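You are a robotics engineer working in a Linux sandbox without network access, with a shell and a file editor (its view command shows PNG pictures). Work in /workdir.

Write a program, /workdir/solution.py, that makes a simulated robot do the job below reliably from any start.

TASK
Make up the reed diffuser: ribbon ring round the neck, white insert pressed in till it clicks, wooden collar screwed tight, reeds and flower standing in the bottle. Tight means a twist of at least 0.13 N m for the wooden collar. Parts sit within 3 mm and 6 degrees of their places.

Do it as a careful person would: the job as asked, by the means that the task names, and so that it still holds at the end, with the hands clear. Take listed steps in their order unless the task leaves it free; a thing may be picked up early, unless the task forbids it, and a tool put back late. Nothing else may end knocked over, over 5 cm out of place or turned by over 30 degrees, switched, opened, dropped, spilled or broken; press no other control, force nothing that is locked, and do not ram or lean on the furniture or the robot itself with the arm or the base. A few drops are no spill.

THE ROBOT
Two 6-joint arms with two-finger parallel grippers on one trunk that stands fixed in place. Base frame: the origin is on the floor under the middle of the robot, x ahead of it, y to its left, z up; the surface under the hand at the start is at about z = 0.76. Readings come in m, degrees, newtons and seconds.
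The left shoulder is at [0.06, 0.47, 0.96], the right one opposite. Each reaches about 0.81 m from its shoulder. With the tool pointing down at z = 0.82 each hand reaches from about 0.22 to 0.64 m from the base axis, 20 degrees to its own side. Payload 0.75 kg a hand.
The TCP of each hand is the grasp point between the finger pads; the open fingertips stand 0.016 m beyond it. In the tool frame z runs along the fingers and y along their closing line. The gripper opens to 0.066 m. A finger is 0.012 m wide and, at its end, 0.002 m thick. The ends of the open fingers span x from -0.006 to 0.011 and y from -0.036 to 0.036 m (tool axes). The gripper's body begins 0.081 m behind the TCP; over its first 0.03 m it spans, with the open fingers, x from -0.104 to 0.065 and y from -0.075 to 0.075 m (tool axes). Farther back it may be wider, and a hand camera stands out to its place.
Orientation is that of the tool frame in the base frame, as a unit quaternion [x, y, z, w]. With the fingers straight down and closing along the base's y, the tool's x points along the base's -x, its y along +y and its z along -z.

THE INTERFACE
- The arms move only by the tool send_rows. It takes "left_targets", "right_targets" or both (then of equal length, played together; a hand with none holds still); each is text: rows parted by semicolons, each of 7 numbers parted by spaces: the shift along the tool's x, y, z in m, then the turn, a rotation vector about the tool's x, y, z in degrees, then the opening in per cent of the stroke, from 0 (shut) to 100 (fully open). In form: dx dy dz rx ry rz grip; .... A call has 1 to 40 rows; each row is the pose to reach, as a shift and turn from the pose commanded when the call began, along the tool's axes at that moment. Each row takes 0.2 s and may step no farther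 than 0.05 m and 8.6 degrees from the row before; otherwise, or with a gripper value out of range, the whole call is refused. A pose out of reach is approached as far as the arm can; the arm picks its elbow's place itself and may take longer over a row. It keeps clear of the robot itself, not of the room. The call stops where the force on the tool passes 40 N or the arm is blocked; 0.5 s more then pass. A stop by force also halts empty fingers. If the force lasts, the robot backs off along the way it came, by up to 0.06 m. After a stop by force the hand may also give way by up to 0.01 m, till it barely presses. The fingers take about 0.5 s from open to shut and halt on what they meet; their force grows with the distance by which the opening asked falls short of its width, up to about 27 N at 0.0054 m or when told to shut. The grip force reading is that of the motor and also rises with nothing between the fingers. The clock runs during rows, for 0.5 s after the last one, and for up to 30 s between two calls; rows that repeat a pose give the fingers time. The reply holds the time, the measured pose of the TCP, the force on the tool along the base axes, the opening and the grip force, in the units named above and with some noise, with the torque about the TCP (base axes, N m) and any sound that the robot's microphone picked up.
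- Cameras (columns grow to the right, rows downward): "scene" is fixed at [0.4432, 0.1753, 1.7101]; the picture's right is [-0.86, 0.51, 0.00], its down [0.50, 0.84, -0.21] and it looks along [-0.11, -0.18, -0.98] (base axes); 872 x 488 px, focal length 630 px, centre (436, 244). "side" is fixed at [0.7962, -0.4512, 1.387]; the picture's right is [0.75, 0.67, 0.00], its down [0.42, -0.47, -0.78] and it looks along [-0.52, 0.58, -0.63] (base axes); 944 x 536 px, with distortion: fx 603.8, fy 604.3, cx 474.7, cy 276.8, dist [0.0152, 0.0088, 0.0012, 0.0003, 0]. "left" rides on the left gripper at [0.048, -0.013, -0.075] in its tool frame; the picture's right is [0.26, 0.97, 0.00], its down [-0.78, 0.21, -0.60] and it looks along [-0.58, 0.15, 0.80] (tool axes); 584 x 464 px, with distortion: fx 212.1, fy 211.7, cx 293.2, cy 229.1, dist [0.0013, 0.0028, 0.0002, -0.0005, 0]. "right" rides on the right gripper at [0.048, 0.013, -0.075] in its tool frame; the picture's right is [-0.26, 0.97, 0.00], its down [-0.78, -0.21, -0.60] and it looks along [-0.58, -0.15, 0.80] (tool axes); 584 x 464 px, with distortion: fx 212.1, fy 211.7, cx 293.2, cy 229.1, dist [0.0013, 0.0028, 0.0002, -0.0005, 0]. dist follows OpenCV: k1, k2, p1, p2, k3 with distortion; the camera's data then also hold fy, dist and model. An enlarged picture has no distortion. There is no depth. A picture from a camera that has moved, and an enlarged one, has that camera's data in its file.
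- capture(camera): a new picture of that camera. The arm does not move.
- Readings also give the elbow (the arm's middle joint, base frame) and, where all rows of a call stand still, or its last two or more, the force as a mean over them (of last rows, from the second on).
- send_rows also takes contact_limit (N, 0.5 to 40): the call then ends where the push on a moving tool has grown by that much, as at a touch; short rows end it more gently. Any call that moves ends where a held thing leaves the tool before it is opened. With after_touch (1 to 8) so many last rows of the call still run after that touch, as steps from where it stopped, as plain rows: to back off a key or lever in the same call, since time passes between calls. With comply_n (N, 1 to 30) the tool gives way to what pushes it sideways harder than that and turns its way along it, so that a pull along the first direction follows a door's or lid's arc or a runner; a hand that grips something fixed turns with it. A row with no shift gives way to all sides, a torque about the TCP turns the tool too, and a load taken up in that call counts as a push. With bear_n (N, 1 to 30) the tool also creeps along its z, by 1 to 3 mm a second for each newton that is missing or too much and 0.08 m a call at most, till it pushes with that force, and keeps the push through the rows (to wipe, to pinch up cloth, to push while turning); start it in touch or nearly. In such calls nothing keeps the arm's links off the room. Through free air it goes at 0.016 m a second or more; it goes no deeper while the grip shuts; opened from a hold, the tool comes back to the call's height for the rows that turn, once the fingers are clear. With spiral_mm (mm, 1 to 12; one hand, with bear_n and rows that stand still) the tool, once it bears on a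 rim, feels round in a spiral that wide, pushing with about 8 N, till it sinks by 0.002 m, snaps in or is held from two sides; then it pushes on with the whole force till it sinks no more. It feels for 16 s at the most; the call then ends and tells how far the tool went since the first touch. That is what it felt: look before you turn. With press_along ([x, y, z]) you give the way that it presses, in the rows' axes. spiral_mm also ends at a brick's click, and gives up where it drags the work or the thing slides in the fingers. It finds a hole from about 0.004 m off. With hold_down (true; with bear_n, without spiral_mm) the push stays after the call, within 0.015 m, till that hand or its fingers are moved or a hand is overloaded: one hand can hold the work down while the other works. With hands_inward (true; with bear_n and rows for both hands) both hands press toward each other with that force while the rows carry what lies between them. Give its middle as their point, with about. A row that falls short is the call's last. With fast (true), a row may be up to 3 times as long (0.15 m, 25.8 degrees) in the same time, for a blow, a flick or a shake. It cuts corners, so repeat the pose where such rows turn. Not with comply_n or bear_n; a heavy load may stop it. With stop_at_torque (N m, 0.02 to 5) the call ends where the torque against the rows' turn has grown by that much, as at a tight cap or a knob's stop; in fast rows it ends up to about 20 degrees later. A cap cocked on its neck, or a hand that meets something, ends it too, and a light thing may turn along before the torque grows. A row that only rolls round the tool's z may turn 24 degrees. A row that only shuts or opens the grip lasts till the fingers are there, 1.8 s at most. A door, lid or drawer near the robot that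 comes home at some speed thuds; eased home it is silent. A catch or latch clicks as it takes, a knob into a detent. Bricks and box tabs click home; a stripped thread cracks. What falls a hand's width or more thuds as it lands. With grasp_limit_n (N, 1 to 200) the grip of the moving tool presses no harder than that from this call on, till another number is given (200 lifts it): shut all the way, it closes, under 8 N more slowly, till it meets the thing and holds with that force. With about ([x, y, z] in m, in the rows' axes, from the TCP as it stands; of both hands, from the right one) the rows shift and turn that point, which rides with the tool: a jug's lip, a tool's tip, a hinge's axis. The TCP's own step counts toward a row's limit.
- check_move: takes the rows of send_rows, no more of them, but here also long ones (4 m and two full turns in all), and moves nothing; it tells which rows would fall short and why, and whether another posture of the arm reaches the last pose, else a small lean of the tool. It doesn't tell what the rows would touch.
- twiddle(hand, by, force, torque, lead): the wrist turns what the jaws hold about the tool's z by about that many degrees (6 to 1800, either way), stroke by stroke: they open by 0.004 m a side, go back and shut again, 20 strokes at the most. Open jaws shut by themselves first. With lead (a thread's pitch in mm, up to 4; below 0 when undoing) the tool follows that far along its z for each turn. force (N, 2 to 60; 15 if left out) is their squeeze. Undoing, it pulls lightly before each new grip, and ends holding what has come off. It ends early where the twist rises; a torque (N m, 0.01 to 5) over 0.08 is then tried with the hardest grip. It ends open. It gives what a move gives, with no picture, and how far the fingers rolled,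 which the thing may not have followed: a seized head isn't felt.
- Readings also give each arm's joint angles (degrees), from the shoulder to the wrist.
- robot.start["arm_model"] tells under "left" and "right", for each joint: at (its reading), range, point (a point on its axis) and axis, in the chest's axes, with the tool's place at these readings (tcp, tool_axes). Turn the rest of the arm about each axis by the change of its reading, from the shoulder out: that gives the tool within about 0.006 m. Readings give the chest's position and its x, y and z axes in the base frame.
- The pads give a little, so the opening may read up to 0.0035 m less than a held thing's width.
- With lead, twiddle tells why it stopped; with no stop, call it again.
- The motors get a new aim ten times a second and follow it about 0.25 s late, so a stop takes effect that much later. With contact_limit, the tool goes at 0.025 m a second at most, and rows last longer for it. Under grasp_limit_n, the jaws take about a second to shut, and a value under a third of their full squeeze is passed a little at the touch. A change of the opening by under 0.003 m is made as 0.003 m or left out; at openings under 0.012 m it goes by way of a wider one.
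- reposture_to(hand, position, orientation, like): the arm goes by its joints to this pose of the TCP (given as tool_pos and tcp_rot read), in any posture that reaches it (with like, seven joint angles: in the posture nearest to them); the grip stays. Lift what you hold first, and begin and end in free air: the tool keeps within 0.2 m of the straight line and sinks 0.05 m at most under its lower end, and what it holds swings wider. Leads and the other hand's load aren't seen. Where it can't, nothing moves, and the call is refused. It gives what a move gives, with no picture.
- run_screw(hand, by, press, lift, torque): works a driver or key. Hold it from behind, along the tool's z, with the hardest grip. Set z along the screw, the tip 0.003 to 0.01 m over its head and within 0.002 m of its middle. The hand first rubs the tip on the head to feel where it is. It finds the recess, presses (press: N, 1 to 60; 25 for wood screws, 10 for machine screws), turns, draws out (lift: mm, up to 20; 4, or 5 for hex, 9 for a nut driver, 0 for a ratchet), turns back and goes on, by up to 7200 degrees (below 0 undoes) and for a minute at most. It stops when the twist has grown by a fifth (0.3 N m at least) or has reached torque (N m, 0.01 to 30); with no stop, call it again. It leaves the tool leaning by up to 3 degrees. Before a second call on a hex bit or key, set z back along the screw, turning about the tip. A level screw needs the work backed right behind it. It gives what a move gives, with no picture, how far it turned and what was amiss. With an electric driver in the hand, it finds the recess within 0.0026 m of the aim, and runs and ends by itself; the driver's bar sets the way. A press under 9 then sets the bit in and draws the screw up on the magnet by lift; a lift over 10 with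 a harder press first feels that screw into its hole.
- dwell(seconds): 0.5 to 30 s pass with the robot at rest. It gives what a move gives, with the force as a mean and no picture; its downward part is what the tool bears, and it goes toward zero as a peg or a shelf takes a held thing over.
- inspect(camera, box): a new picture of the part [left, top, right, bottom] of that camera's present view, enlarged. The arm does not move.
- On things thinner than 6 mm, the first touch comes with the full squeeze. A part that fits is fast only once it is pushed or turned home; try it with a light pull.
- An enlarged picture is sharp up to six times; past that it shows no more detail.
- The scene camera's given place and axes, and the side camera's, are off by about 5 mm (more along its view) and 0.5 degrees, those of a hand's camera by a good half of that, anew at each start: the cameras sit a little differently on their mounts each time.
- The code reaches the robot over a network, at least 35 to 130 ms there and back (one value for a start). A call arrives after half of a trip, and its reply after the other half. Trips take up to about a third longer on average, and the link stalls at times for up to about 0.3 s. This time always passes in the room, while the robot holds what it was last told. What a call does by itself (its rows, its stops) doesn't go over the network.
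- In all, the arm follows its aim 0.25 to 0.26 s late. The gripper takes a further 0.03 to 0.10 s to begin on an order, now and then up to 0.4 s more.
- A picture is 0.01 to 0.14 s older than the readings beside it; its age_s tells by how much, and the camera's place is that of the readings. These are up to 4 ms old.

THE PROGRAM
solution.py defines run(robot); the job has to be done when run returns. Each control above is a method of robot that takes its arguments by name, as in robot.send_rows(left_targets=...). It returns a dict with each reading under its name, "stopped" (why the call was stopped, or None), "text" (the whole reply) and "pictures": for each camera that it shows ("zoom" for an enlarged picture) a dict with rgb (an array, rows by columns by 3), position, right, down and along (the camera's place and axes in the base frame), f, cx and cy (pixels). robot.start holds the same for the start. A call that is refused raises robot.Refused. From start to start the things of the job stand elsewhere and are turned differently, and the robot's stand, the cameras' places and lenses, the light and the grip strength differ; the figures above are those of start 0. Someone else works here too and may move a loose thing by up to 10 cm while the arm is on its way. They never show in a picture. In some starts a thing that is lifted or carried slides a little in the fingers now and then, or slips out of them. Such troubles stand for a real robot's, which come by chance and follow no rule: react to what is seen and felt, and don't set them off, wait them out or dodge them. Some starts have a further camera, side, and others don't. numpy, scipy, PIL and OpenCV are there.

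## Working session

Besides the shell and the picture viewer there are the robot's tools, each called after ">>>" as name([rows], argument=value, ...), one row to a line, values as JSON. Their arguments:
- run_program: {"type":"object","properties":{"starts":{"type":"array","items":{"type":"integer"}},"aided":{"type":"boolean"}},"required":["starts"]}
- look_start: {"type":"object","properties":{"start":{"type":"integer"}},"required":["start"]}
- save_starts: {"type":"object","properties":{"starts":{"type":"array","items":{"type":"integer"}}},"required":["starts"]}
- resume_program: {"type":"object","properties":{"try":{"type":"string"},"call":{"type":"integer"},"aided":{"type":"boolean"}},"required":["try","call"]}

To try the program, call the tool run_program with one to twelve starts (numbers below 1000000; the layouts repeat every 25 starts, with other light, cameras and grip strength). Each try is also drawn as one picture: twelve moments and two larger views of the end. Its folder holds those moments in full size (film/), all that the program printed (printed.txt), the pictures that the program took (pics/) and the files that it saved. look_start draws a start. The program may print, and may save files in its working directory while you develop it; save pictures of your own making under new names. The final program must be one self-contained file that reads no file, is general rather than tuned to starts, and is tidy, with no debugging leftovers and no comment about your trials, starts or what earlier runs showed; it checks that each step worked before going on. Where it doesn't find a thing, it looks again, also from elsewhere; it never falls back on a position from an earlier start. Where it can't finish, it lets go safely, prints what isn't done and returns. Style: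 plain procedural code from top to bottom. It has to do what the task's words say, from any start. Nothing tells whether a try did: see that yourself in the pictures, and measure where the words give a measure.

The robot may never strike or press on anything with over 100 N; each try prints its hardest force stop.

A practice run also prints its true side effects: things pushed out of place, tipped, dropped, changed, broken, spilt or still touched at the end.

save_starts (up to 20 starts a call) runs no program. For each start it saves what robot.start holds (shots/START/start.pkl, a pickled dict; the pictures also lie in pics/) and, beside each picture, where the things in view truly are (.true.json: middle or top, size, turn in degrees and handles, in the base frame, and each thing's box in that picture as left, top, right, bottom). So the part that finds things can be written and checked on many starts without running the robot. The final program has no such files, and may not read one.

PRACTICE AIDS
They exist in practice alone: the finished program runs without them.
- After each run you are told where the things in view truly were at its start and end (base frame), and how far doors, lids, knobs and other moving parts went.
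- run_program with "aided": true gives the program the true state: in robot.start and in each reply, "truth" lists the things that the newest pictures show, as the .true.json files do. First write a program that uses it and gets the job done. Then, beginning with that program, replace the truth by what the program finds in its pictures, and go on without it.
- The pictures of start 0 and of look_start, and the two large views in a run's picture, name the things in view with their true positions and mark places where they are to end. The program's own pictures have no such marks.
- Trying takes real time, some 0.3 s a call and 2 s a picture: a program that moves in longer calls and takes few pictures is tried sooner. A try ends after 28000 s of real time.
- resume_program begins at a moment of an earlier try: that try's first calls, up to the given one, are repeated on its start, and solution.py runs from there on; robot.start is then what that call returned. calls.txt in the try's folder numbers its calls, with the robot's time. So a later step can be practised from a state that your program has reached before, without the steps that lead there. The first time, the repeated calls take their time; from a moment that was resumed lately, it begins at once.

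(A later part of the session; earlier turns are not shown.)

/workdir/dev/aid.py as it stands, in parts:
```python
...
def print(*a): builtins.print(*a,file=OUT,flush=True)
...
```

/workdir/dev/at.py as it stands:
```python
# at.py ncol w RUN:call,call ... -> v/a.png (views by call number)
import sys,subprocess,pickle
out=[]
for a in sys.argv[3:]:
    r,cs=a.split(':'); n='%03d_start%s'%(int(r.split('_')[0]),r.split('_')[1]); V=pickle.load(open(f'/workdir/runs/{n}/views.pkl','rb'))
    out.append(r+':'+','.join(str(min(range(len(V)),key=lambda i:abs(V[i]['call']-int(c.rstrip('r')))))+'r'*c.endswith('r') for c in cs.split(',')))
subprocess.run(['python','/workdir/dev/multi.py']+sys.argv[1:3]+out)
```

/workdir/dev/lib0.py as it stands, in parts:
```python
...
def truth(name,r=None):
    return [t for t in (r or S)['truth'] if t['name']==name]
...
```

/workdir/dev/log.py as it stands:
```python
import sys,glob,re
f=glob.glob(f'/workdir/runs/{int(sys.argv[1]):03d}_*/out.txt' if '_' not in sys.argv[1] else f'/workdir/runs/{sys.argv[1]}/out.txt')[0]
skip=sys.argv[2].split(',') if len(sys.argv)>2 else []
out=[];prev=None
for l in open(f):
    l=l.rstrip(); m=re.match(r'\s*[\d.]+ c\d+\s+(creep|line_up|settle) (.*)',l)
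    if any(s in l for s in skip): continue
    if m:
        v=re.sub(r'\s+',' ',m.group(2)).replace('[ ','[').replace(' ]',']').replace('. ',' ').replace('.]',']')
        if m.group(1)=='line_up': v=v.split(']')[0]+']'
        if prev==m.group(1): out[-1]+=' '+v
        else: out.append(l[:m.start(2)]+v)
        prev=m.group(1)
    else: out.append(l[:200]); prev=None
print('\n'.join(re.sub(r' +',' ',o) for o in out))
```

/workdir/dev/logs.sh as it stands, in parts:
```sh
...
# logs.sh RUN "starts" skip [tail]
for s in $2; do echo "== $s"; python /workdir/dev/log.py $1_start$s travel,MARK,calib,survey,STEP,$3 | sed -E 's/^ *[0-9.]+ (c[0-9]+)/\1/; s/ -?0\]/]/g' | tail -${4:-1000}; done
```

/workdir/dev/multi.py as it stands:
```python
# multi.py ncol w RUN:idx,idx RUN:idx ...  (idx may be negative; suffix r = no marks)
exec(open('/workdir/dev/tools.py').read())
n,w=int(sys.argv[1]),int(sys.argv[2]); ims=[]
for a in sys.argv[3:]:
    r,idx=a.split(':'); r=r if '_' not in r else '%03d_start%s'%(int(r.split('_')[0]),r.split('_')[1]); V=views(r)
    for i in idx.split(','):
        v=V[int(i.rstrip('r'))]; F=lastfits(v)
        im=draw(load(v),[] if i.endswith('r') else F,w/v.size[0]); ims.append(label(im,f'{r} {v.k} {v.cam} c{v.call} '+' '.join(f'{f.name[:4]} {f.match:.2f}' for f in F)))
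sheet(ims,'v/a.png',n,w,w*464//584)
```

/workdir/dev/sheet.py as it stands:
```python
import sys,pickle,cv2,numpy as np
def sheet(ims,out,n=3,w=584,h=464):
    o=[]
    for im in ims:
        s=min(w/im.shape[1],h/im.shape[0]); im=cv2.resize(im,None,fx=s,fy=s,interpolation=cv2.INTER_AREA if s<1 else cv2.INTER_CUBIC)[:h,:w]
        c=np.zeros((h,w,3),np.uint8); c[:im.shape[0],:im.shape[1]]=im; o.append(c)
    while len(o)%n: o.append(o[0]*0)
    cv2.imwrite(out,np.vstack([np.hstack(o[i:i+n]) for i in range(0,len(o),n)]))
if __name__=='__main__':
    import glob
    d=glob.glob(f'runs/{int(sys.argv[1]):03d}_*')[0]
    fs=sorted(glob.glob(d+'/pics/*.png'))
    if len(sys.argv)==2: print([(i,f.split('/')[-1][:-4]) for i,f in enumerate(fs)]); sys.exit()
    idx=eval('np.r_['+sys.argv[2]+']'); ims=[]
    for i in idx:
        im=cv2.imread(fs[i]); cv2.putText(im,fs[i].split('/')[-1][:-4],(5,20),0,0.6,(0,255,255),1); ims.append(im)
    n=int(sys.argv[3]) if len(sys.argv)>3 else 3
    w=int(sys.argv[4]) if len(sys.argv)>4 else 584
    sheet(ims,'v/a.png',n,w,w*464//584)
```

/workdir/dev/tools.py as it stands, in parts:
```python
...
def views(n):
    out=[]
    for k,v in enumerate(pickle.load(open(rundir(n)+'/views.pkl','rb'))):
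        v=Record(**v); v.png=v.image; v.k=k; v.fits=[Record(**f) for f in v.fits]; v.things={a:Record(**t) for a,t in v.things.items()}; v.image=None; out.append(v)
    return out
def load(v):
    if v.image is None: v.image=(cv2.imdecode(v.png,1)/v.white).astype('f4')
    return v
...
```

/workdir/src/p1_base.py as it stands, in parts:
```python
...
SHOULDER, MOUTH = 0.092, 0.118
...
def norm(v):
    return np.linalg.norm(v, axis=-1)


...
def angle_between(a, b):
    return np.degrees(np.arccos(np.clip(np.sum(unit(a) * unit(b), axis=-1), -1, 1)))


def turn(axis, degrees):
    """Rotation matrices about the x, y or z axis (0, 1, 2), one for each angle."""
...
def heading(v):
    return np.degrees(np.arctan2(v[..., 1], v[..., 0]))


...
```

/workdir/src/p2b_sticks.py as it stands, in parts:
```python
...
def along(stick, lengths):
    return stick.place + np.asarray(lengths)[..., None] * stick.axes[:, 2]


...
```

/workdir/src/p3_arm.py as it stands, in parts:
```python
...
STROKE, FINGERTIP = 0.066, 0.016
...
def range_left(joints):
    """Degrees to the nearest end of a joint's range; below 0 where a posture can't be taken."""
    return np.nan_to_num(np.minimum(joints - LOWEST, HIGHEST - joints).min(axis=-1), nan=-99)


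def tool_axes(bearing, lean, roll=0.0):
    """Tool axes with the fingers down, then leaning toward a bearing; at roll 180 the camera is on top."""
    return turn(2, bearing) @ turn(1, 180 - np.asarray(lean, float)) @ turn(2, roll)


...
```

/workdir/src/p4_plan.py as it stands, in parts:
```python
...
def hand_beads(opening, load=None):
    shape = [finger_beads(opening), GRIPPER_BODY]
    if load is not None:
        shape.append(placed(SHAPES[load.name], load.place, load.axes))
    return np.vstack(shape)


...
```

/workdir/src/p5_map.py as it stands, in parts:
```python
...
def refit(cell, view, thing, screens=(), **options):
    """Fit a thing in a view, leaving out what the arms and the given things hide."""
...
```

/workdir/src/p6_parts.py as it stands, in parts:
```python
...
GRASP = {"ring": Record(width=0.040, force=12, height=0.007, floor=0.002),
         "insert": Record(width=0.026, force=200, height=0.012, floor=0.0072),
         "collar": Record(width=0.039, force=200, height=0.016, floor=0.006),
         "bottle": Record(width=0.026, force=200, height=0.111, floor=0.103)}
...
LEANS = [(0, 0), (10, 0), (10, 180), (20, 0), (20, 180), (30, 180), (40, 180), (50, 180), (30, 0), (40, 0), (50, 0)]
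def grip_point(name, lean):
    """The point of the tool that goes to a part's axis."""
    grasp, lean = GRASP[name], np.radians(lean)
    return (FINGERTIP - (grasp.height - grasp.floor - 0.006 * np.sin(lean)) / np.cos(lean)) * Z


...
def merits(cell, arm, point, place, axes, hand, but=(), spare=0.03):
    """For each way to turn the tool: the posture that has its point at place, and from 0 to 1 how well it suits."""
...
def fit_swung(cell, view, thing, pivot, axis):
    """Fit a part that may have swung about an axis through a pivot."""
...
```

View /workdir/shots/9/pics/000_scene.png

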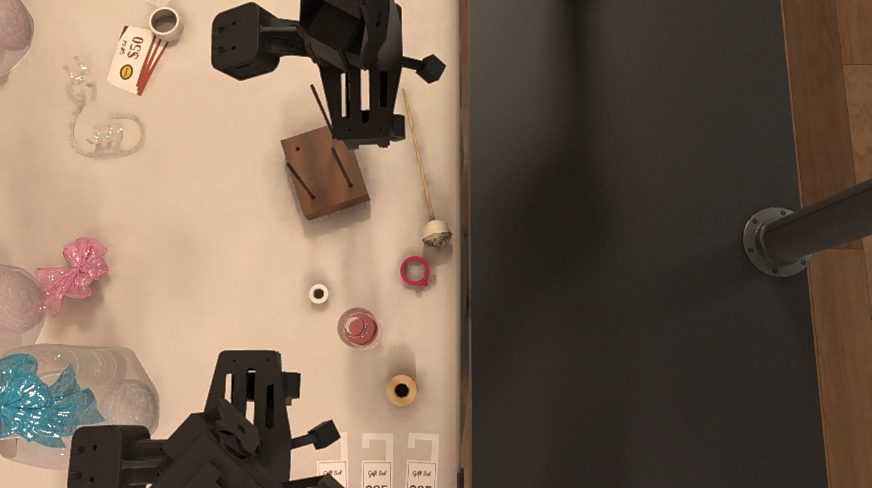

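```bash
cd /workdir && cat > dev/t11.py <<'E'
exec(open('/workdir/dev/tools.py').read())
cell=pickle.load(open(sys.argv[1],'rb'))
name=sys.argv[2]
thing=cell.things[name]; grasp=GRASP[name]; mouth=along(cell.things['bottle'],MOUTH)
B=np.arange(0,360,7.5)
for extra in (0.022,0.012):
  hand=hand_beads(min(grasp.width+extra,STROKE))
  for lean,roll_ in LEANS[:4]:
    axes,point=tool_axes(B,lean,roll_),grip_point(name,lean)
    ok=np.abs(axes[:,:,1]@thing.axes[:,1])<0.55
    for arm in cell.arms:
        j,m=merits(cell,arm,point,thing.place+grasp.height*Z,axes,hand,(name,))
        print(extra,lean,roll_,arm.side,'take',[(int(b),float(round(x,2))) for b,x,r in zip(B[ok],m[ok],range_left(j)[ok]) if x>0])
E
python dev/t11.py runs/063_start9/cell_t1_52.pkl ring
```

```text
0.022 0 0 left take [(90, 0.01), (270, 0.01)]
0.022 0 0 right take [(90, 0.01), (270, 0.01)]
0.022 10 0 left take [(90, 0.01), (97, 0.05), (270, 0.01)]
0.022 10 0 right take [(90, 0.01), (97, 0.05), (270, 0.01)]
0.022 10 180 left take [(90, 0.01), (97, 0.03), (270, 0.01)]
0.022 10 180 right take [(90, 0.01), (97, 0.03), (270, 0.01)]
0.022 20 0 left take [(90, 0.01)]
0.022 20 0 right take [(90, 0.01)]
0.012 0 0 left take [(90, 0.33), (97, 0.25), (270, 0.33), (277, 0.23), (285, 0.19), (292, 0.06)]
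0.012 0 0 right take [(90, 0.33), (97, 0.25), (105, 0.19), (270, 0.33), (277, 0.23), (285, 0.19), (292, 0.06)]
0.012 10 0 left take [(90, 0.33), (97, 0.09), (270, 0.33), (277, 0.13)]
0.012 10 0 right take [(90, 0.33), (97, 0.09), (270, 0.33), (277, 0.13)]
0.012 10 180 left take [(90, 0.33), (97, 0.21), (270, 0.33), (277, 0.13)]
0.012 10 180 right take [(90, 0.33), (97, 0.21), (270, 0.33), (277, 0.13)]
0.012 20 0 left take []
0.012 20 0 right take []
```

```bash
cd /workdir && grep -h "   block" runs/06[0-3]_*/out.txt runs/05[7-9]_*/out.txt | awk '{print $4":"$5}' | tr '\n' ' '; echo; for s in 3 6 12; do grep "free bottle\| in bottle" runs/063_start$s/out.txt | tail -2 | cut -c1-250; done; python dev/at.py 3 520 63_3:858r,862r 63_6:682r,686r 63_12:661r,665r
```

```text
1.0:147 0.68:92 0.98:109 0.99:146 0.91:136 1.0:126 0.99:145 0.73:46 1.0:123 0.96:88 0.91:134 0.93:133 0.67:100 0.96:109 1.0:146 0.99:97 0.78:115 0.95:130 0.95:146 1.0:129 0.84:123 0.65:98 0.99:127 0.94:131 0.99:150 1.0:130 0.84:107 0.9:119 0.61:60 1.0:147 0.73:104 0.98:124 
1213.6 c860    in bottle [0.404, 0.06, 0.819] 0 [([0.0, -3.0, 47.0], 9), ([4.0, 1.0, 47.0], 9), ([4.0, -4.0, 47.0], 9), ([-2.0, 5.0, 93.0], 4)]
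1217.2 c863    free bottle [0.404, 0.06, 0.819] 0 [([0.0, -2.0, 47.0], 9), ([4.0, 1.0, 47.0], 10), ([4.0, -4.0, 47.0], 9), ([0.0, 6.0, 69.0], 10)]
 831.6 c684    in bottle [0.381, 0.121, 0.819] 0 [([2.0, -5.0, 47.0], 9), ([5.0, -2.0, 47.0], 9), ([4.0, 2.0, 47.0], 8), ([-1.0, -4.0, 92.0], 5)]
 834.7 c687    free bottle [0.381, 0.121, 0.819] 0 [([2.0, -5.0, 47.0], 10), ([4.0, -1.0, 47.0], 10), ([1.0, 3.0, 47.0], 10), ([-2.0, -6.0, 70.0], 5)]
 808.5 c663    in bottle [0.356, 0.03, 0.819] 0 [([-3.0, 4.0, 48.0], 3), ([3.0, -3.0, 48.0], 6), ([2.0, 4.0, 48.0], 5), ([1.0, 1.0, 94.0], 3)]
 811.6 c666    free bottle [0.356, 0.03, 0.819] 0 [([-3.0, 4.0, 48.0], 4), ([3.0, -3.0, 48.0], 6), ([3.0, 3.0, 48.0], 5), ([-1.0, 0.0, 70.0], 8)]
```

View /workdir/v/a.png

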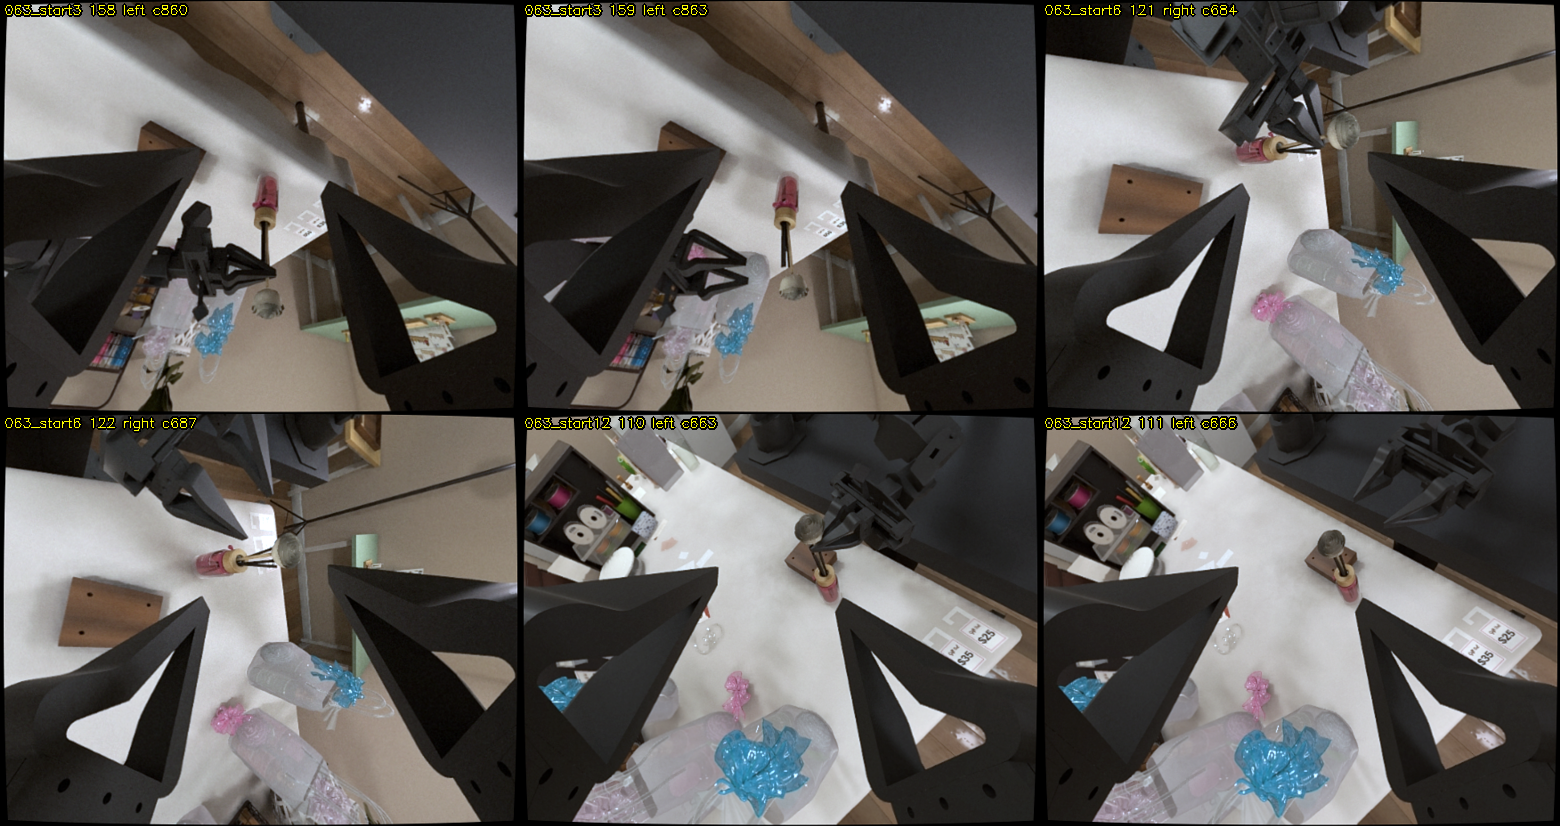

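```bash
cd /workdir && python dev/log.py 063_start5 travel,MARK,calib,survey,STEP | sed -E 's/^ *[0-9.]+ (c[0-9]+)/\1/; s/ -?0\]/]/g' | sed -n 1,95p | cut -c1-150; grep -h "entered" runs/06[0-3]_*/out.txt runs/05[7-9]_*/out.txt | cut -c8-70 | tr -s ' ' | paste - - - 
```

```text
c50 place 0.74
c50 take ring right [ 27. 42. 83. 25. 60. -120.] 20 1.78
c53 seen ring [ 1.6 -3.1] 0.92
c53 line_up [5 1.6] [-5.4 -4] [-0.3 -0]
c58 seen ring [ 0.1 -0.3] 0.88
c58 line_up [1.8 2.1] [-1 -1.3] [0.8 -1.3] [1.5 -0.3] [-1.4 -0.4] [0.5 -0.5]
c66 at grasp [-1.2462 -0.2991 0.4352]
c67 opening 0.0385
c69 swung ring 0.86 [-2.7 1.4 -2.9] [-5.2 -3.3]
c71 seen bottle [0.4 0.1] 0.56
c72 bottle 0.95
c72 CMP bottle [-5.2 -4.7 -1.1] 0.3 0
c73 swung ring 0.85 [-0. 0.1 0.2] [-1.7 -3.3]
c73 line_up [1 1.2]
c79 bottle 0.8
c79 CMP bottle [-5.1 -4.4 -1.7] 0.3 0
c80 swung ring 0.84 [ 0. 0. -0.] [-1. -1.6]
c80 line_up [-0.3 0.8]
c84 bottle 0.86
c84 CMP bottle [-5. -4.6 -1.4] 0.1 0
c84 line_up [0.1 0.5] [-1.6 -0.1] [-0.1 0.3]
c92 swung ring 0.73 [0.6 1. 1.7] [ -9.8 -13.4]
c92 entered -1.0 [-0.9 -1.1 -6.5] -1.7
c94 swung ring 0.87 [0.6 0.8 1.4] [-12. -16.9]
c94 TROUBLE the hand can't hold the ring over the bottle
c95 TRUE ring [0.3934 0.0671 0.9195] yaw 169.0 tilt 21
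c95 TRUE insert [ 0.461 -0.086 0.7595] yaw 145.0 tilt 0
c95 TRUE collar [0.438 0.139 0.76 ] yaw -162.0 tilt 0
c95 TRUE bottle [0.392 0.064 0.76 ] yaw -24.0 tilt 0
c95 TRUE flower [0.269, 0.028, 0.768] yaw 151.0 tilt 84
c95 TRUE reeds [([0.3, -0.128, 0.859], 1), ([0.311, -0.202, 0.859], 1), ([0.351, -0.12, 0.859], 1)]
c104 swung ring 0.94 [-0.4 0. -1. ] [-17.3 2.6]
c104 TROUBLE the hand can't hold the ring over the bottle
c105 TRUE ring [ 0.3472 -0.494 1.0975] yaw 109.0 tilt 18
c105 TRUE insert [ 0.461 -0.086 0.7595] yaw 145.0 tilt 0
c105 TRUE collar [0.438 0.139 0.76 ] yaw -162.0 tilt 0
c105 TRUE bottle [0.392 0.064 0.76 ] yaw -24.0 tilt 0
c105 TRUE flower [0.269, 0.028, 0.768] yaw 151.0 tilt 84
c105 TRUE reeds [([0.3, -0.128, 0.859], 1), ([0.311, -0.202, 0.859], 1), ([0.351, -0.12, 0.859], 1)]
c114 line_up [-2 1.6]
c121 seen ring [-1.7 -2.6] 0.93
c121 take ring right [ 22. 23. 122. 34. 40. -123.] 20 1.25
c124 seen ring [ 1.5 -0.5] 0.93
c124 line_up [3.5 0.2] [-0.8 -1.2]
c128 seen ring [ 0.1 -0.5] 0.88
c128 line_up [-0.3 1.3] [-0.8 -0.4]
c133 at grasp [0.2927 1.1242 0.7856]
c134 opening 0.0385
c136 swung ring 0.86 [-1.2 1.2 -2.2] [-8.1 -3.7]
c138 seen bottle [-1.6 -2.3] 0.71
c139 bottle 0.92
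c139 CMP bottle [-5. -4.6 -1.2] 0.3 0
c140 swung ring 0.87 [0.1 0.1 0.1] [-2.5 -3.4]
c140 line_up [0.6 0.5]
c144 bottle 0.81
c144 CMP bottle [-5.1 -4.3 -1.2] 0.3 0
c145 swung ring 0.86 [-0. -0. -0.1] [-1.5 -1.8]
c145 line_up [1 0.1]
c148 bottle 0.74
c148 CMP bottle [-5.1 -5. -1.9] 0.1 0
c148 line_up [1.2 0.4] [-2.1 -2.1] [0.9 0] [-0.2 -0.2]
c155 swung ring 0.79 [1. 1.5 1.8] [-12.8 -17.3]
c155 entered -0.9 [-1. -1.9 -6.4] -0.2
c157 swung ring 0.87 [1. 1.3 2.1] [-14.8 -20.4]
c157 TROUBLE the hand can't hold the ring over the bottle
c158 TRUE ring [0.3921 0.0647 0.9205] yaw 140.0 tilt 26
c158 TRUE insert [ 0.461 -0.086 0.7595] yaw 145.0 tilt 0
c158 TRUE collar [0.438 0.139 0.76 ] yaw -162.0 tilt 0
c158 TRUE bottle [0.392 0.064 0.76 ] yaw -24.0 tilt 0
c158 TRUE flower [0.269, 0.028, 0.768] yaw 151.0 tilt 84
c158 TRUE reeds [([0.3, -0.128, 0.859], 1), ([0.311, -0.202, 0.859], 1), ([0.351, -0.12, 0.859], 1)]
c167 swung ring 0.97 [-0.8 -0. -1.1] [-22.5 1.6]
c167 TROUBLE the hand can't hold the ring over the bottle
c168 TRUE ring [ 0.346 -0.4935 1.0985] yaw 80.0 tilt 23
c168 TRUE insert [ 0.461 -0.086 0.7595] yaw 145.0 tilt 0
c168 TRUE collar [0.438 0.139 0.76 ] yaw -162.0 tilt 0
c168 TRUE bottle [0.392 0.064 0.76 ] yaw -24.0 tilt 0
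c168 TRUE flower [0.269, 0.028, 0.768] yaw 151.0 tilt 84
c168 TRUE reeds [([0.3, -0.128, 0.859], 1), ([0.311, -0.202, 0.859], 1), ([0.351, -0.12, 0.859], 1)]
c176 swung ring 0.99 [-0.2 -0. -0.3] [-22.3 1.7]
c176 TROUBLE the hand can't hold the ring over the bottle
c177 TRUE ring [ 0.346 -0.4945 1.0985] yaw 80.0 tilt 23
c177 TRUE insert [ 0.461 -0.086 0.7595] yaw 145.0 tilt 0
c177 TRUE collar [0.438 0.139 0.76 ] yaw -162.0 tilt 0
c177 TRUE bottle [0.392 0.064 0.76 ] yaw -24.0 tilt 0
c177 TRUE flower [0.269, 0.028, 0.768] yaw 151.0 tilt 84
c177 TRUE reeds [([0.3, -0.128, 0.859], 1), ([0.311, -0.202, 0.859], 1), ([0.351, -0.12, 0.859], 1)]
c186 line_up [-0.2 0.3]
c192 seen ring [-1.7 -1.9] 0.89
c192 take ring right [ 23. 19. 130. 44. 27. -103.] 20 1.58
c195 seen ring [ 0.6 -0.2] 0.92
c195 line_up [1.2 -0.2]
c199 seen ring [-0.3 -0.6] 0.93
c199 line_up [1.1 0.2]
c202 at grasp [-0.6838 -0.1218 1.1104]
c143 entered 0.6 [-1.4 0.9 -4.9] -4.2	c85 entered -0.1 [-1.1 -2.4 -5.6] -5.5	c221 entered 0.1 [-0.9 1.5 -5.4] -5.3
c79 entered 0.0 [-0.3 -0.7 -5.5] -4.8	c269 entered 0.6 [-0.6 -0.7 -4.9] -4.9	c92 entered -1.0 [-0.9 -1.1 -6.5] -1.7
c155 entered -0.9 [-1. -1.9 -6.4] -0.2	c222 entered -0.1 [ 0.2 -0.1 -5.6] -5.1	c415 entered -5.3 [ -2.3 1.7 -10.8] -10.6
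c90 entered -0.8 [-1.3 0.4 -6.3] -5.8	c249 entered -0.3 [-1.8 1.6 -5.8] -5.7	c136 entered 0.5 [-0.8 -1.3 -5. ] -1.5
c157 entered -2.7 [-0.2 -0.5 -8.2] -7.8	c410 entered 0.3 [-1.3 -1. -5.2] -5.1	c95 entered -0.4 [-0. 0.4 -5.9] -3.0
c339 entered -1.1 [-0.7 0.9 -6.6] -6.5	c92 entered 0.8 [-1. -0. -4.7] -4.2	c223 entered 0.5 [ 0. 0.5 -5. ] -4.9
c120 entered -0.7 [-0.8 -0.3 -6.2] -6.0	c302 entered 0.4 [-0.3 -0.2 -5.1] -4.9	c128 entered -0.7 [-0.7 0.5 -6.2] -5.6
c262 entered -4.4 [-2.2 2.2 -9.9] -9.8	c86 entered -1.6 [-1. 1.1 -7.1] -6.7	c884 entered 0.5 [-0.4 0.3 -5. ] -4.9
c161 entered -3.6 [-1.6 -1.7 -9.1] -8.4	c320 entered -4.1 [-1.7 -1.1 -9.6] -9.2	c88 entered -0.3 [-1.1 1.4 -5.8] -5.6
c235 entered -0.5 [-0.8 1.8 -6. ] -3.6		
```

```bash
cd /workdir && cat > dev/t12.py <<'E'
exec(open('/workdir/dev/tools.py').read())
import re
def dbg_fit(*a): pass
def dbg_compare(*a): pass
ims=[]
for d in sorted(glob.glob('/workdir/runs/06[0-3]_*')+glob.glob('/workdir/runs/05[7-9]_*')):
    try: L=open(d+'/out.txt').read()
    except: continue
    calls=[(int(c),t) for c,t in re.findall(r' c(\d+) +back (.*)',L)]
    if not calls: continue
    V=views(d.split('/')[-1])
    for c,t in calls:
        v=min(V,key=lambda v:abs(v.call-c)); load(v)
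        u=[w for w in V[:v.k] if any(f.name=='insert' for f in w.fits)][-1]
        f=max([f for f in u.fits if f.name=='insert'][1::2],key=lambda f:f.match)
        R=v.tool[1]@u.tool[1].T
        th=Record(name='insert',place=v.tool[0]+R@(f.place-u.tool[0]),axes=R@f.axes)
        g=fit_swung(None,v,th,along(th,0.012),v.tool[1][:,1])
        print(d[-11:],c,t,'| m %.2f tilt %.1f swing %.1f'%(g.match,angle_between(g.axes[:,2],Z),angle_between(g.axes[:,2],th.axes[:,2])),np.round((g.place-th.place)*1000,1))
E
python dev/t12.py
```

```text
057_start10 339 [ 4.3  1.9 -7.9] 2.8 (2, 0.876) (0, 0.819) | m 0.88 tilt 2.8 swing 1.3 [-0.6 -0.9  1. ]
/057_start2 223 [13.2  0.1 -5.4] 4.6 (5, 0.879) (1, 0.82) | m 0.90 tilt 5.2 swing 0.7 [-0.1  0.2  0.1]
/057_start4 160 [13.2 -1.  -5.9] 2.3 (3, 0.88) (2, 0.82) | m 0.81 tilt 3.7 swing 2.4 [-1.3  0.6  1.7]
/057_start7 189 [10.6  0.6 -8. ] 3.0 (2, 0.876) (0, 0.819) | m 0.82 tilt 1.9 swing 1.6 [ 0.1 -0.1 -0.6]
/058_start0 190 [11.3  0.  -7.1] 2.8 (2, 0.878) (0, 0.819) | m 0.92 tilt 4.1 swing 1.4 [-0.6  0.6  1.2]
/058_start4 498 [10.1  0.7 -1.8] 3.1 (4, 0.884) (0, 0.819) | m 0.87 tilt 1.3 swing 2.3 [-1.3  0.4  1.7]
/058_start4 583 [ 6.4  0.4 -2. ] 2.1 (2, 0.884) (0, 0.819) | m 0.88 tilt 1.6 swing 0.9 [-1.   0.2  1.9]
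/058_start4 671 [ 5.6 -1.  -0.9] 2.8 (2, 0.885) (0, 0.819) | m 0.88 tilt 3.7 swing 2.2 [-1.   0.8  1.5]
/058_start4 790 [11.9  0.4 -5.5] 3.1 (2, 0.88) (1, 0.819) | m 0.88 tilt 4.3 swing 1.5 [-0.9  0.7  1.5]
/058_start7 225 [11.7  0.8 -8.6] 3.0 (2, 0.877) (1, 0.819) | m 0.95 tilt 5.2 swing 2.5 [-0.7 -0.5  1.7]
/058_start8 158 [12.2  1.1 -5.6] 2.8 (1, 0.878) (1, 0.819) | m 0.80 tilt 1.3 swing 1.6 [ 0.4  1.2 -1.2]
063_start11 216 [13.6 -0.2 -6.5] 5.1 (34, 0.884) (3, 0.82) | m 0.83 tilt 18.2 swing 15.6 [2.9 0.2 3.4]
063_start12 151 [10.8  0.3 -7.5] 4.2 (4, 0.878) (1, 0.819) | m 0.68 tilt 13.0 swing 16.2 [-1.8  3.3 -0.1]
/063_start3 162 [12.3 -0.1 -5.9] 3.4 (7, 0.878) (1, 0.819) | m 0.85 tilt 6.1 swing 8.0 [-1.9  1.3  0.9]
/063_start5 346 [11.8 -0.9 -7.8] 2.7 (2, 0.878) (0, 0.819) | m 0.86 tilt 4.5 swing 2.0 [-0.5  0.8  1.1]
/063_start6 168 [12.9  0.3 -5. ] 2.7 (6, 0.88) (1, 0.819) | m 0.92 tilt 6.7 swing 7.6 [-1.4  1.9  1.2]
```

```bash
cd /workdir && grep -h -E " (aimed|dip|swept|follows|turned|back) " runs/063_start11/out.txt runs/063_start3/out.txt runs/063_start6/out.txt runs/063_start12/out.txt runs/063_start5/out.txt | cut -c8-100; python dev/at.py 3 520 63_11:205r,208r,216r,220,221,264
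```

```text
c193    aimed [6.3 1.5 2.6] 16.3 (17, 0.892) (0, 0.819)
c198    dip [ 6.4  1.8 -2.3] 16.2 (17, 0.887) (0, 0.819)
c203    swept [17.4 -3.5 -1.8] 16.3 (17, 0.888) (3, 0.82)
c204    follows [0.37 0.45] 7.6 7.6
c213    turned [16.3 -1.5 -6.3] 5.1 (34, 0.884) (4, 0.821)
c216    back [13.6 -0.2 -6.5] 5.1 (34, 0.884) (3, 0.82)
c126    aimed [ 5.  -0.3  1.7] 16.4 (16, 0.888) (0, 0.819)
c141    dip [ 5.3  0.7 -2.1] 16.3 (17, 0.885) (1, 0.819)
c145    swept [16.  -2.1 -1.1] 16.7 (19, 0.886) (5, 0.821)
c146    follows [0.44 0.49] 7.4 6.4
c159    turned [15.3 -0.8 -6.1] 3.5 (7, 0.878) (2, 0.82)
c162    back [12.3 -0.1 -5.9] 3.4 (7, 0.878) (1, 0.819)
c136    aimed [ 6.3 -0.6  2.1] 15.9 (16, 0.89) (0, 0.819)
c145    dip [ 5.8 -1.3 -2.4] 16.1 (17, 0.885) (0, 0.819)
c148    swept [16.   1.  -1.7] 16.2 (18, 0.886) (5, 0.821)
c149    follows [0.28 0.48] 7.3 6.3
c160    turned [14.8  0.7 -4.5] 2.7 (6, 0.881) (2, 0.82)
c168    back [12.9  0.3 -5. ] 2.7 (6, 0.88) (1, 0.819)
c128    aimed [5.3 0.4 3.5] 17.1 (17, 0.891) (0, 0.819)
c135    dip [ 5.6 -0.3 -2.4] 17.0 (17, 0.885) (0, 0.819)
c138    swept [15.   1.4 -3.5] 17.0 (17, 0.884) (3, 0.82)
c139    follows [0.29 0.71] 6.8 5.9
c148    turned [14.7  0.4 -6.6] 4.3 (4, 0.879) (2, 0.82)
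c151    back [10.8  0.3 -7.5] 4.2 (4, 0.878) (1, 0.819)
c323    aimed [6.8 0.2 1.6] 15.8 (16, 0.889) (0, 0.819)
c330    dip [ 6.7 -0.5 -2.6] 15.9 (16, 0.885) (0, 0.819)
c333    swept [16.8  0.5 -3.1] 15.9 (16, 0.885) (3, 0.82)
c334    follows [0.46 0.71] 6.6 6.2
c343    turned [14.7  0.8 -7.7] 3.1 (3, 0.878) (2, 0.82)
c346    back [11.8 -0.9 -7.8] 2.7 (2, 0.878) (0, 0.819)
```

View /workdir/v/a.png

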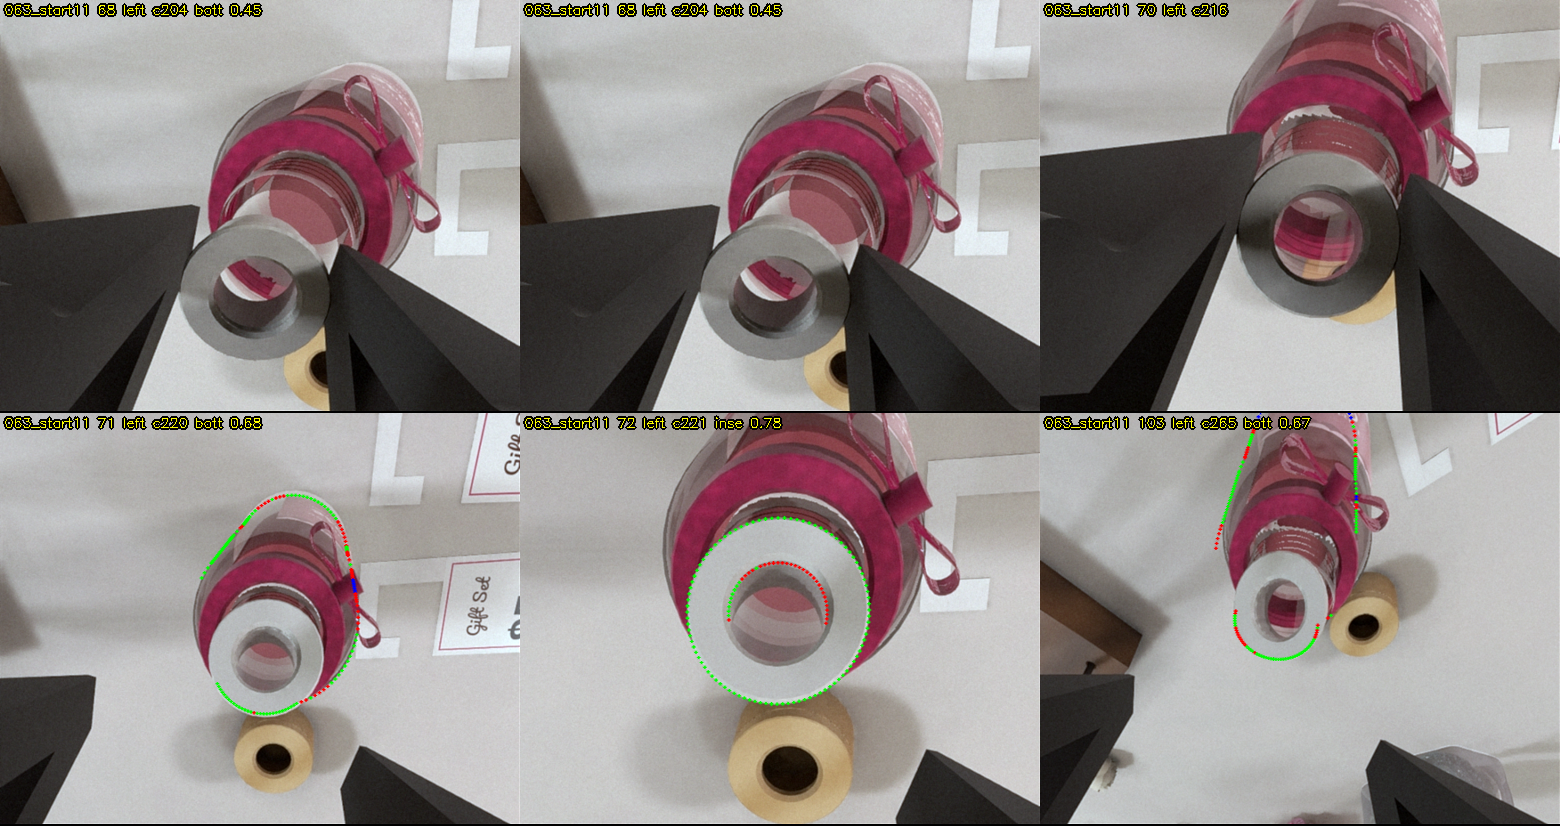

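```bash
cd /workdir && grep -h "on neck" runs/06[0-3]_*/out.txt runs/05[7-9]_*/out.txt | grep -v insert | cut -c8-80 | tr -s ' ' | paste - - ; cat > dev/t13.py <<'E'
exec(open('/workdir/dev/tools.py').read())
import time
def dbg_fit(*a): pass
V=views('063_start11')
for v in V:
    if v.call>=221 and v.cam!='scene' and any(f.name=='insert' for f in v.fits) and v.focal[0]>400:
        load(v); mouth=v.things['bottle'].place+MOUTH*Z
        if norm(v.eye-mouth)>0.25: continue
        for eo in (outline,shaded_outline):
            fits=[]; t=time.time()
            for axes in (turn(2,np.arange(0,360,45))[:,None]@turn(1,[15,35])).reshape(-1,3,3):
                f=Record(name='insert',place=mouth-0.004*axes[:,2],axes=axes)
                for reach,lean in ((0.004,8),(0.001,4)): f=refit(None,v,f,reach=reach,slack=(0.003,)*3,lean=lean,edges_of=eo)
                fits.append(f)
            fits.sort(key=lambda f:-f.match)
            print(v.call,eo.__name__[:3],[(round(float(f.match),2),round(angle_between(f.axes[:,2],Z)),round(heading(f.axes[:,2])),np.round((along(f,0.012)-mouth)*1000).tolist()) for f in fits[:3]],round(time.time()-t,1))
        print('   true',v.truth['insert']['tilt'],v.truth['insert']['yaw'],np.round((np.array(v.truth['insert']['centre'])-v.truth['bottle']['centre'])*1000-[0,0,59]))
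E
python dev/t13.py
```

```text
c150 on neck ring 0.75 [ 0.2 -0.9 -0.8] [ 0.4 -0.4]	c92 on neck ring 0.62 [ 0.1 0.2 -0.7] [0. 0.4]
c228 on neck collar 0.94 [-0.1 -1. 2.9] [ 0.4 -1.1]	c86 on neck ring 0.63 [ 0. 0.1 -0.1] [0.3 0.3]
c275 on neck collar 0.98 [-0.4 -0.3 4.8] [0.6 0.9]	c228 on neck ring 0.42 [-0.6 -1.2 7.2] [0.1 0.1]
c260 on neck ring 0.73 [ 0.1 -0.1 -1.4] [ 0.3 -0.3]	c419 on neck collar 0.96 [-1.2 0.9 3.7] [ 0.7 -0.7]
c97 on neck ring 0.66 [-0.7 0.2 1.1] [ 0.4 -0.4]	c256 on neck collar 0.98 [-3.2 1.9 6.1] [ 0.6 -0.4]
c165 on neck ring 0.74 [-0.1 0.5 -1.3] [0.5 0.3]	c416 on neck collar 0.96 [-1.3 -1.2 3.6] [0.2 0.6]
c101 on neck ring 0.68 [ 0.4 -0.5 -2.9] [ 0.4 -0. ]	c345 on neck collar 0.93 [-2.8 1. 2.2] [ 0.9 -0.3]
c99 on neck ring 0.62 [-0.9 0.6 0. ] [ 0.3 -0.1]	c228 on neck collar 0.99 [-2.4 1.5 4.4] [ 0.1 -0.4]
c126 on neck ring 0.62 [0.4 0.3 0.2] [-0.5 -0.2]	c310 on neck collar 0.96 [-1.9 -1.2 4.6] [0.6 0.7]
c134 on neck ring 0.69 [-0.3 -0.1 -0.8] [ 0.5 -0.2]	c266 on neck collar 0.98 [-1.2 1. 4.2] [ 0.6 -0.6]
c94 on neck ring 0.7 [-0.2 0.5 0.2] [ 0.5 -0.2]	c891 on neck collar 0.92 [-3.5 2.4 4.8] [ 0.3 -0.4]
c168 on neck ring 0.63 [-0.1 -0.2 -0.2] [0.3 0.2]	c325 on neck collar 0.96 [-3.4 -1.9 4.6] [0.7 0.6]
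c96 on neck ring 0.68 [-0. 0.1 -0.3] [ 0.3 -0.1]	c282 on neck collar 0.93 [-2.7 3.3 3.8] [ 0.5 -0.2]
221 out [(0.8, 37, 172, [-6.0, 1.0, 11.0]), (0.79, 7, 141, [-6.0, 1.0, 11.0]), (0.79, 7, 142, [-6.0, 1.0, 11.0])] 0.9
221 sha [(0.92, 30, 170, [-6.0, 1.0, 10.0]), (0.92, 30, 170, [-6.0, 1.0, 10.0]), (0.92, 30, 170, [-6.0, 1.0, 10.0])] 1.9
   true 37 39.0 [-1.  0.  4.]
266 out [(0.46, 43, 8, [5.0, -2.0, 6.0]), (0.38, 41, 33, [4.0, 2.0, 3.0]), (0.36, 30, 72, [-1.0, 5.0, 3.0])] 0.9
266 sha [(0.43, 41, 43, [3.0, 4.0, 4.0]), (0.42, 11, 133, [-2.0, 3.0, 11.0]), (0.39, 27, -7, [2.0, -1.0, 4.0])] 2.3
   true 37 39.0 [-1.  0.  4.]
305 out [(0.0, 15, 0, [2.0, 0.0, 8.0]), (0.0, 35, 0, [5.0, 0.0, 7.0]), (0.0, 15, 45, [1.0, 1.0, 8.0])] 0.1
305 sha [(0.0, 15, 0, [2.0, 0.0, 8.0]), (0.0, 35, 0, [5.0, 0.0, 7.0]), (0.0, 15, 45, [1.0, 1.0, 8.0])] 0.4
   true 37 39.0 [-1.  0.  4.]
306 out [(0.0, 15, 0, [2.0, 0.0, 8.0]), (0.0, 35, 0, [5.0, 0.0, 7.0]), (0.0, 15, 45, [1.0, 1.0, 8.0])] 0.1
306 sha [(0.0, 15, 0, [2.0, 0.0, 8.0]), (0.0, 35, 0, [5.0, 0.0, 7.0]), (0.0, 15, 45, [1.0, 1.0, 8.0])] 0.3
   true 37 39.0 [-1.  0.  4.]
307 out [(0.0, 15, 0, [2.0, 0.0, 8.0]), (0.0, 35, 0, [5.0, 0.0, 7.0]), (0.0, 15, 45, [1.0, 1.0, 8.0])] 0.1
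307 sha [(0.0, 15, 0, [2.0, 0.0, 8.0]), (0.0, 35, 0, [5.0, 0.0, 7.0]), (0.0, 15, 45, [1.0, 1.0, 8.0])] 0.3
   true 37 39.0 [-1.  0.  4.]
312 out [(0.7, 34, 122, [-6.0, 1.0, 9.0]), (0.7, 35, 171, [-5.0, 1.0, 9.0]), (0.63, 33, 170, [-5.0, 1.0, 9.0])] 0.9
312 sha [(0.95, 37, 170, [-5.0, 1.0, 9.0]), (0.85, 34, 172, [-5.0, 1.0, 8.0]), (0.81, 28, 165, [-5.0, 1.0, 8.0])] 1.8
   true 37 39.0 [-1.  0.  4.]
356 out [(0.63, 34, 170, [-6.0, 1.0, 9.0]), (0.62, 28, 162, [-5.0, 1.0, 6.0]), (0.62, 38, 130, [-4.0, 1.0, 5.0])] 0.8
356 sha [(0.93, 37, 169, [-6.0, 1.0, 8.0]), (0.83, 30, 165, [-5.0, 1.0, 8.0]), (0.83, 30, 165, [-5.0, 1.0, 8.0])] 1.5
   true 37 39.0 [-1.  0.  4.]
402 out [(0.73, 37, 130, [-6.0, 2.0, 9.0]), (0.61, 38, 171, [-6.0, 2.0, 9.0]), (0.59, 34, 171, [-6.0, 2.0, 9.0])] 0.7
402 sha [(0.93, 37, 170, [-6.0, 1.0, 9.0]), (0.85, 30, 165, [-5.0, 1.0, 8.0]), (0.84, 30, 165, [-5.0, 1.0, 8.0])] 1.6
   true 37 39.0 [-1.  0.  4.]
447 out [(0.45, 31, 66, [2.0, 4.0, -1.0]), (0.32, 42, 34, [4.0, 3.0, 4.0]), (0.31, 41, 3, [4.0, -2.0, 6.0])] 0.8
447 sha [(0.45, 42, 42, [2.0, 4.0, 5.0]), (0.42, 10, 126, [-2.0, 3.0, 11.0]), (0.4, 9, 61, [5.0, -0.0, 4.0])] 1.7
   true 37 39.0 [-1.  0.  4.]
```

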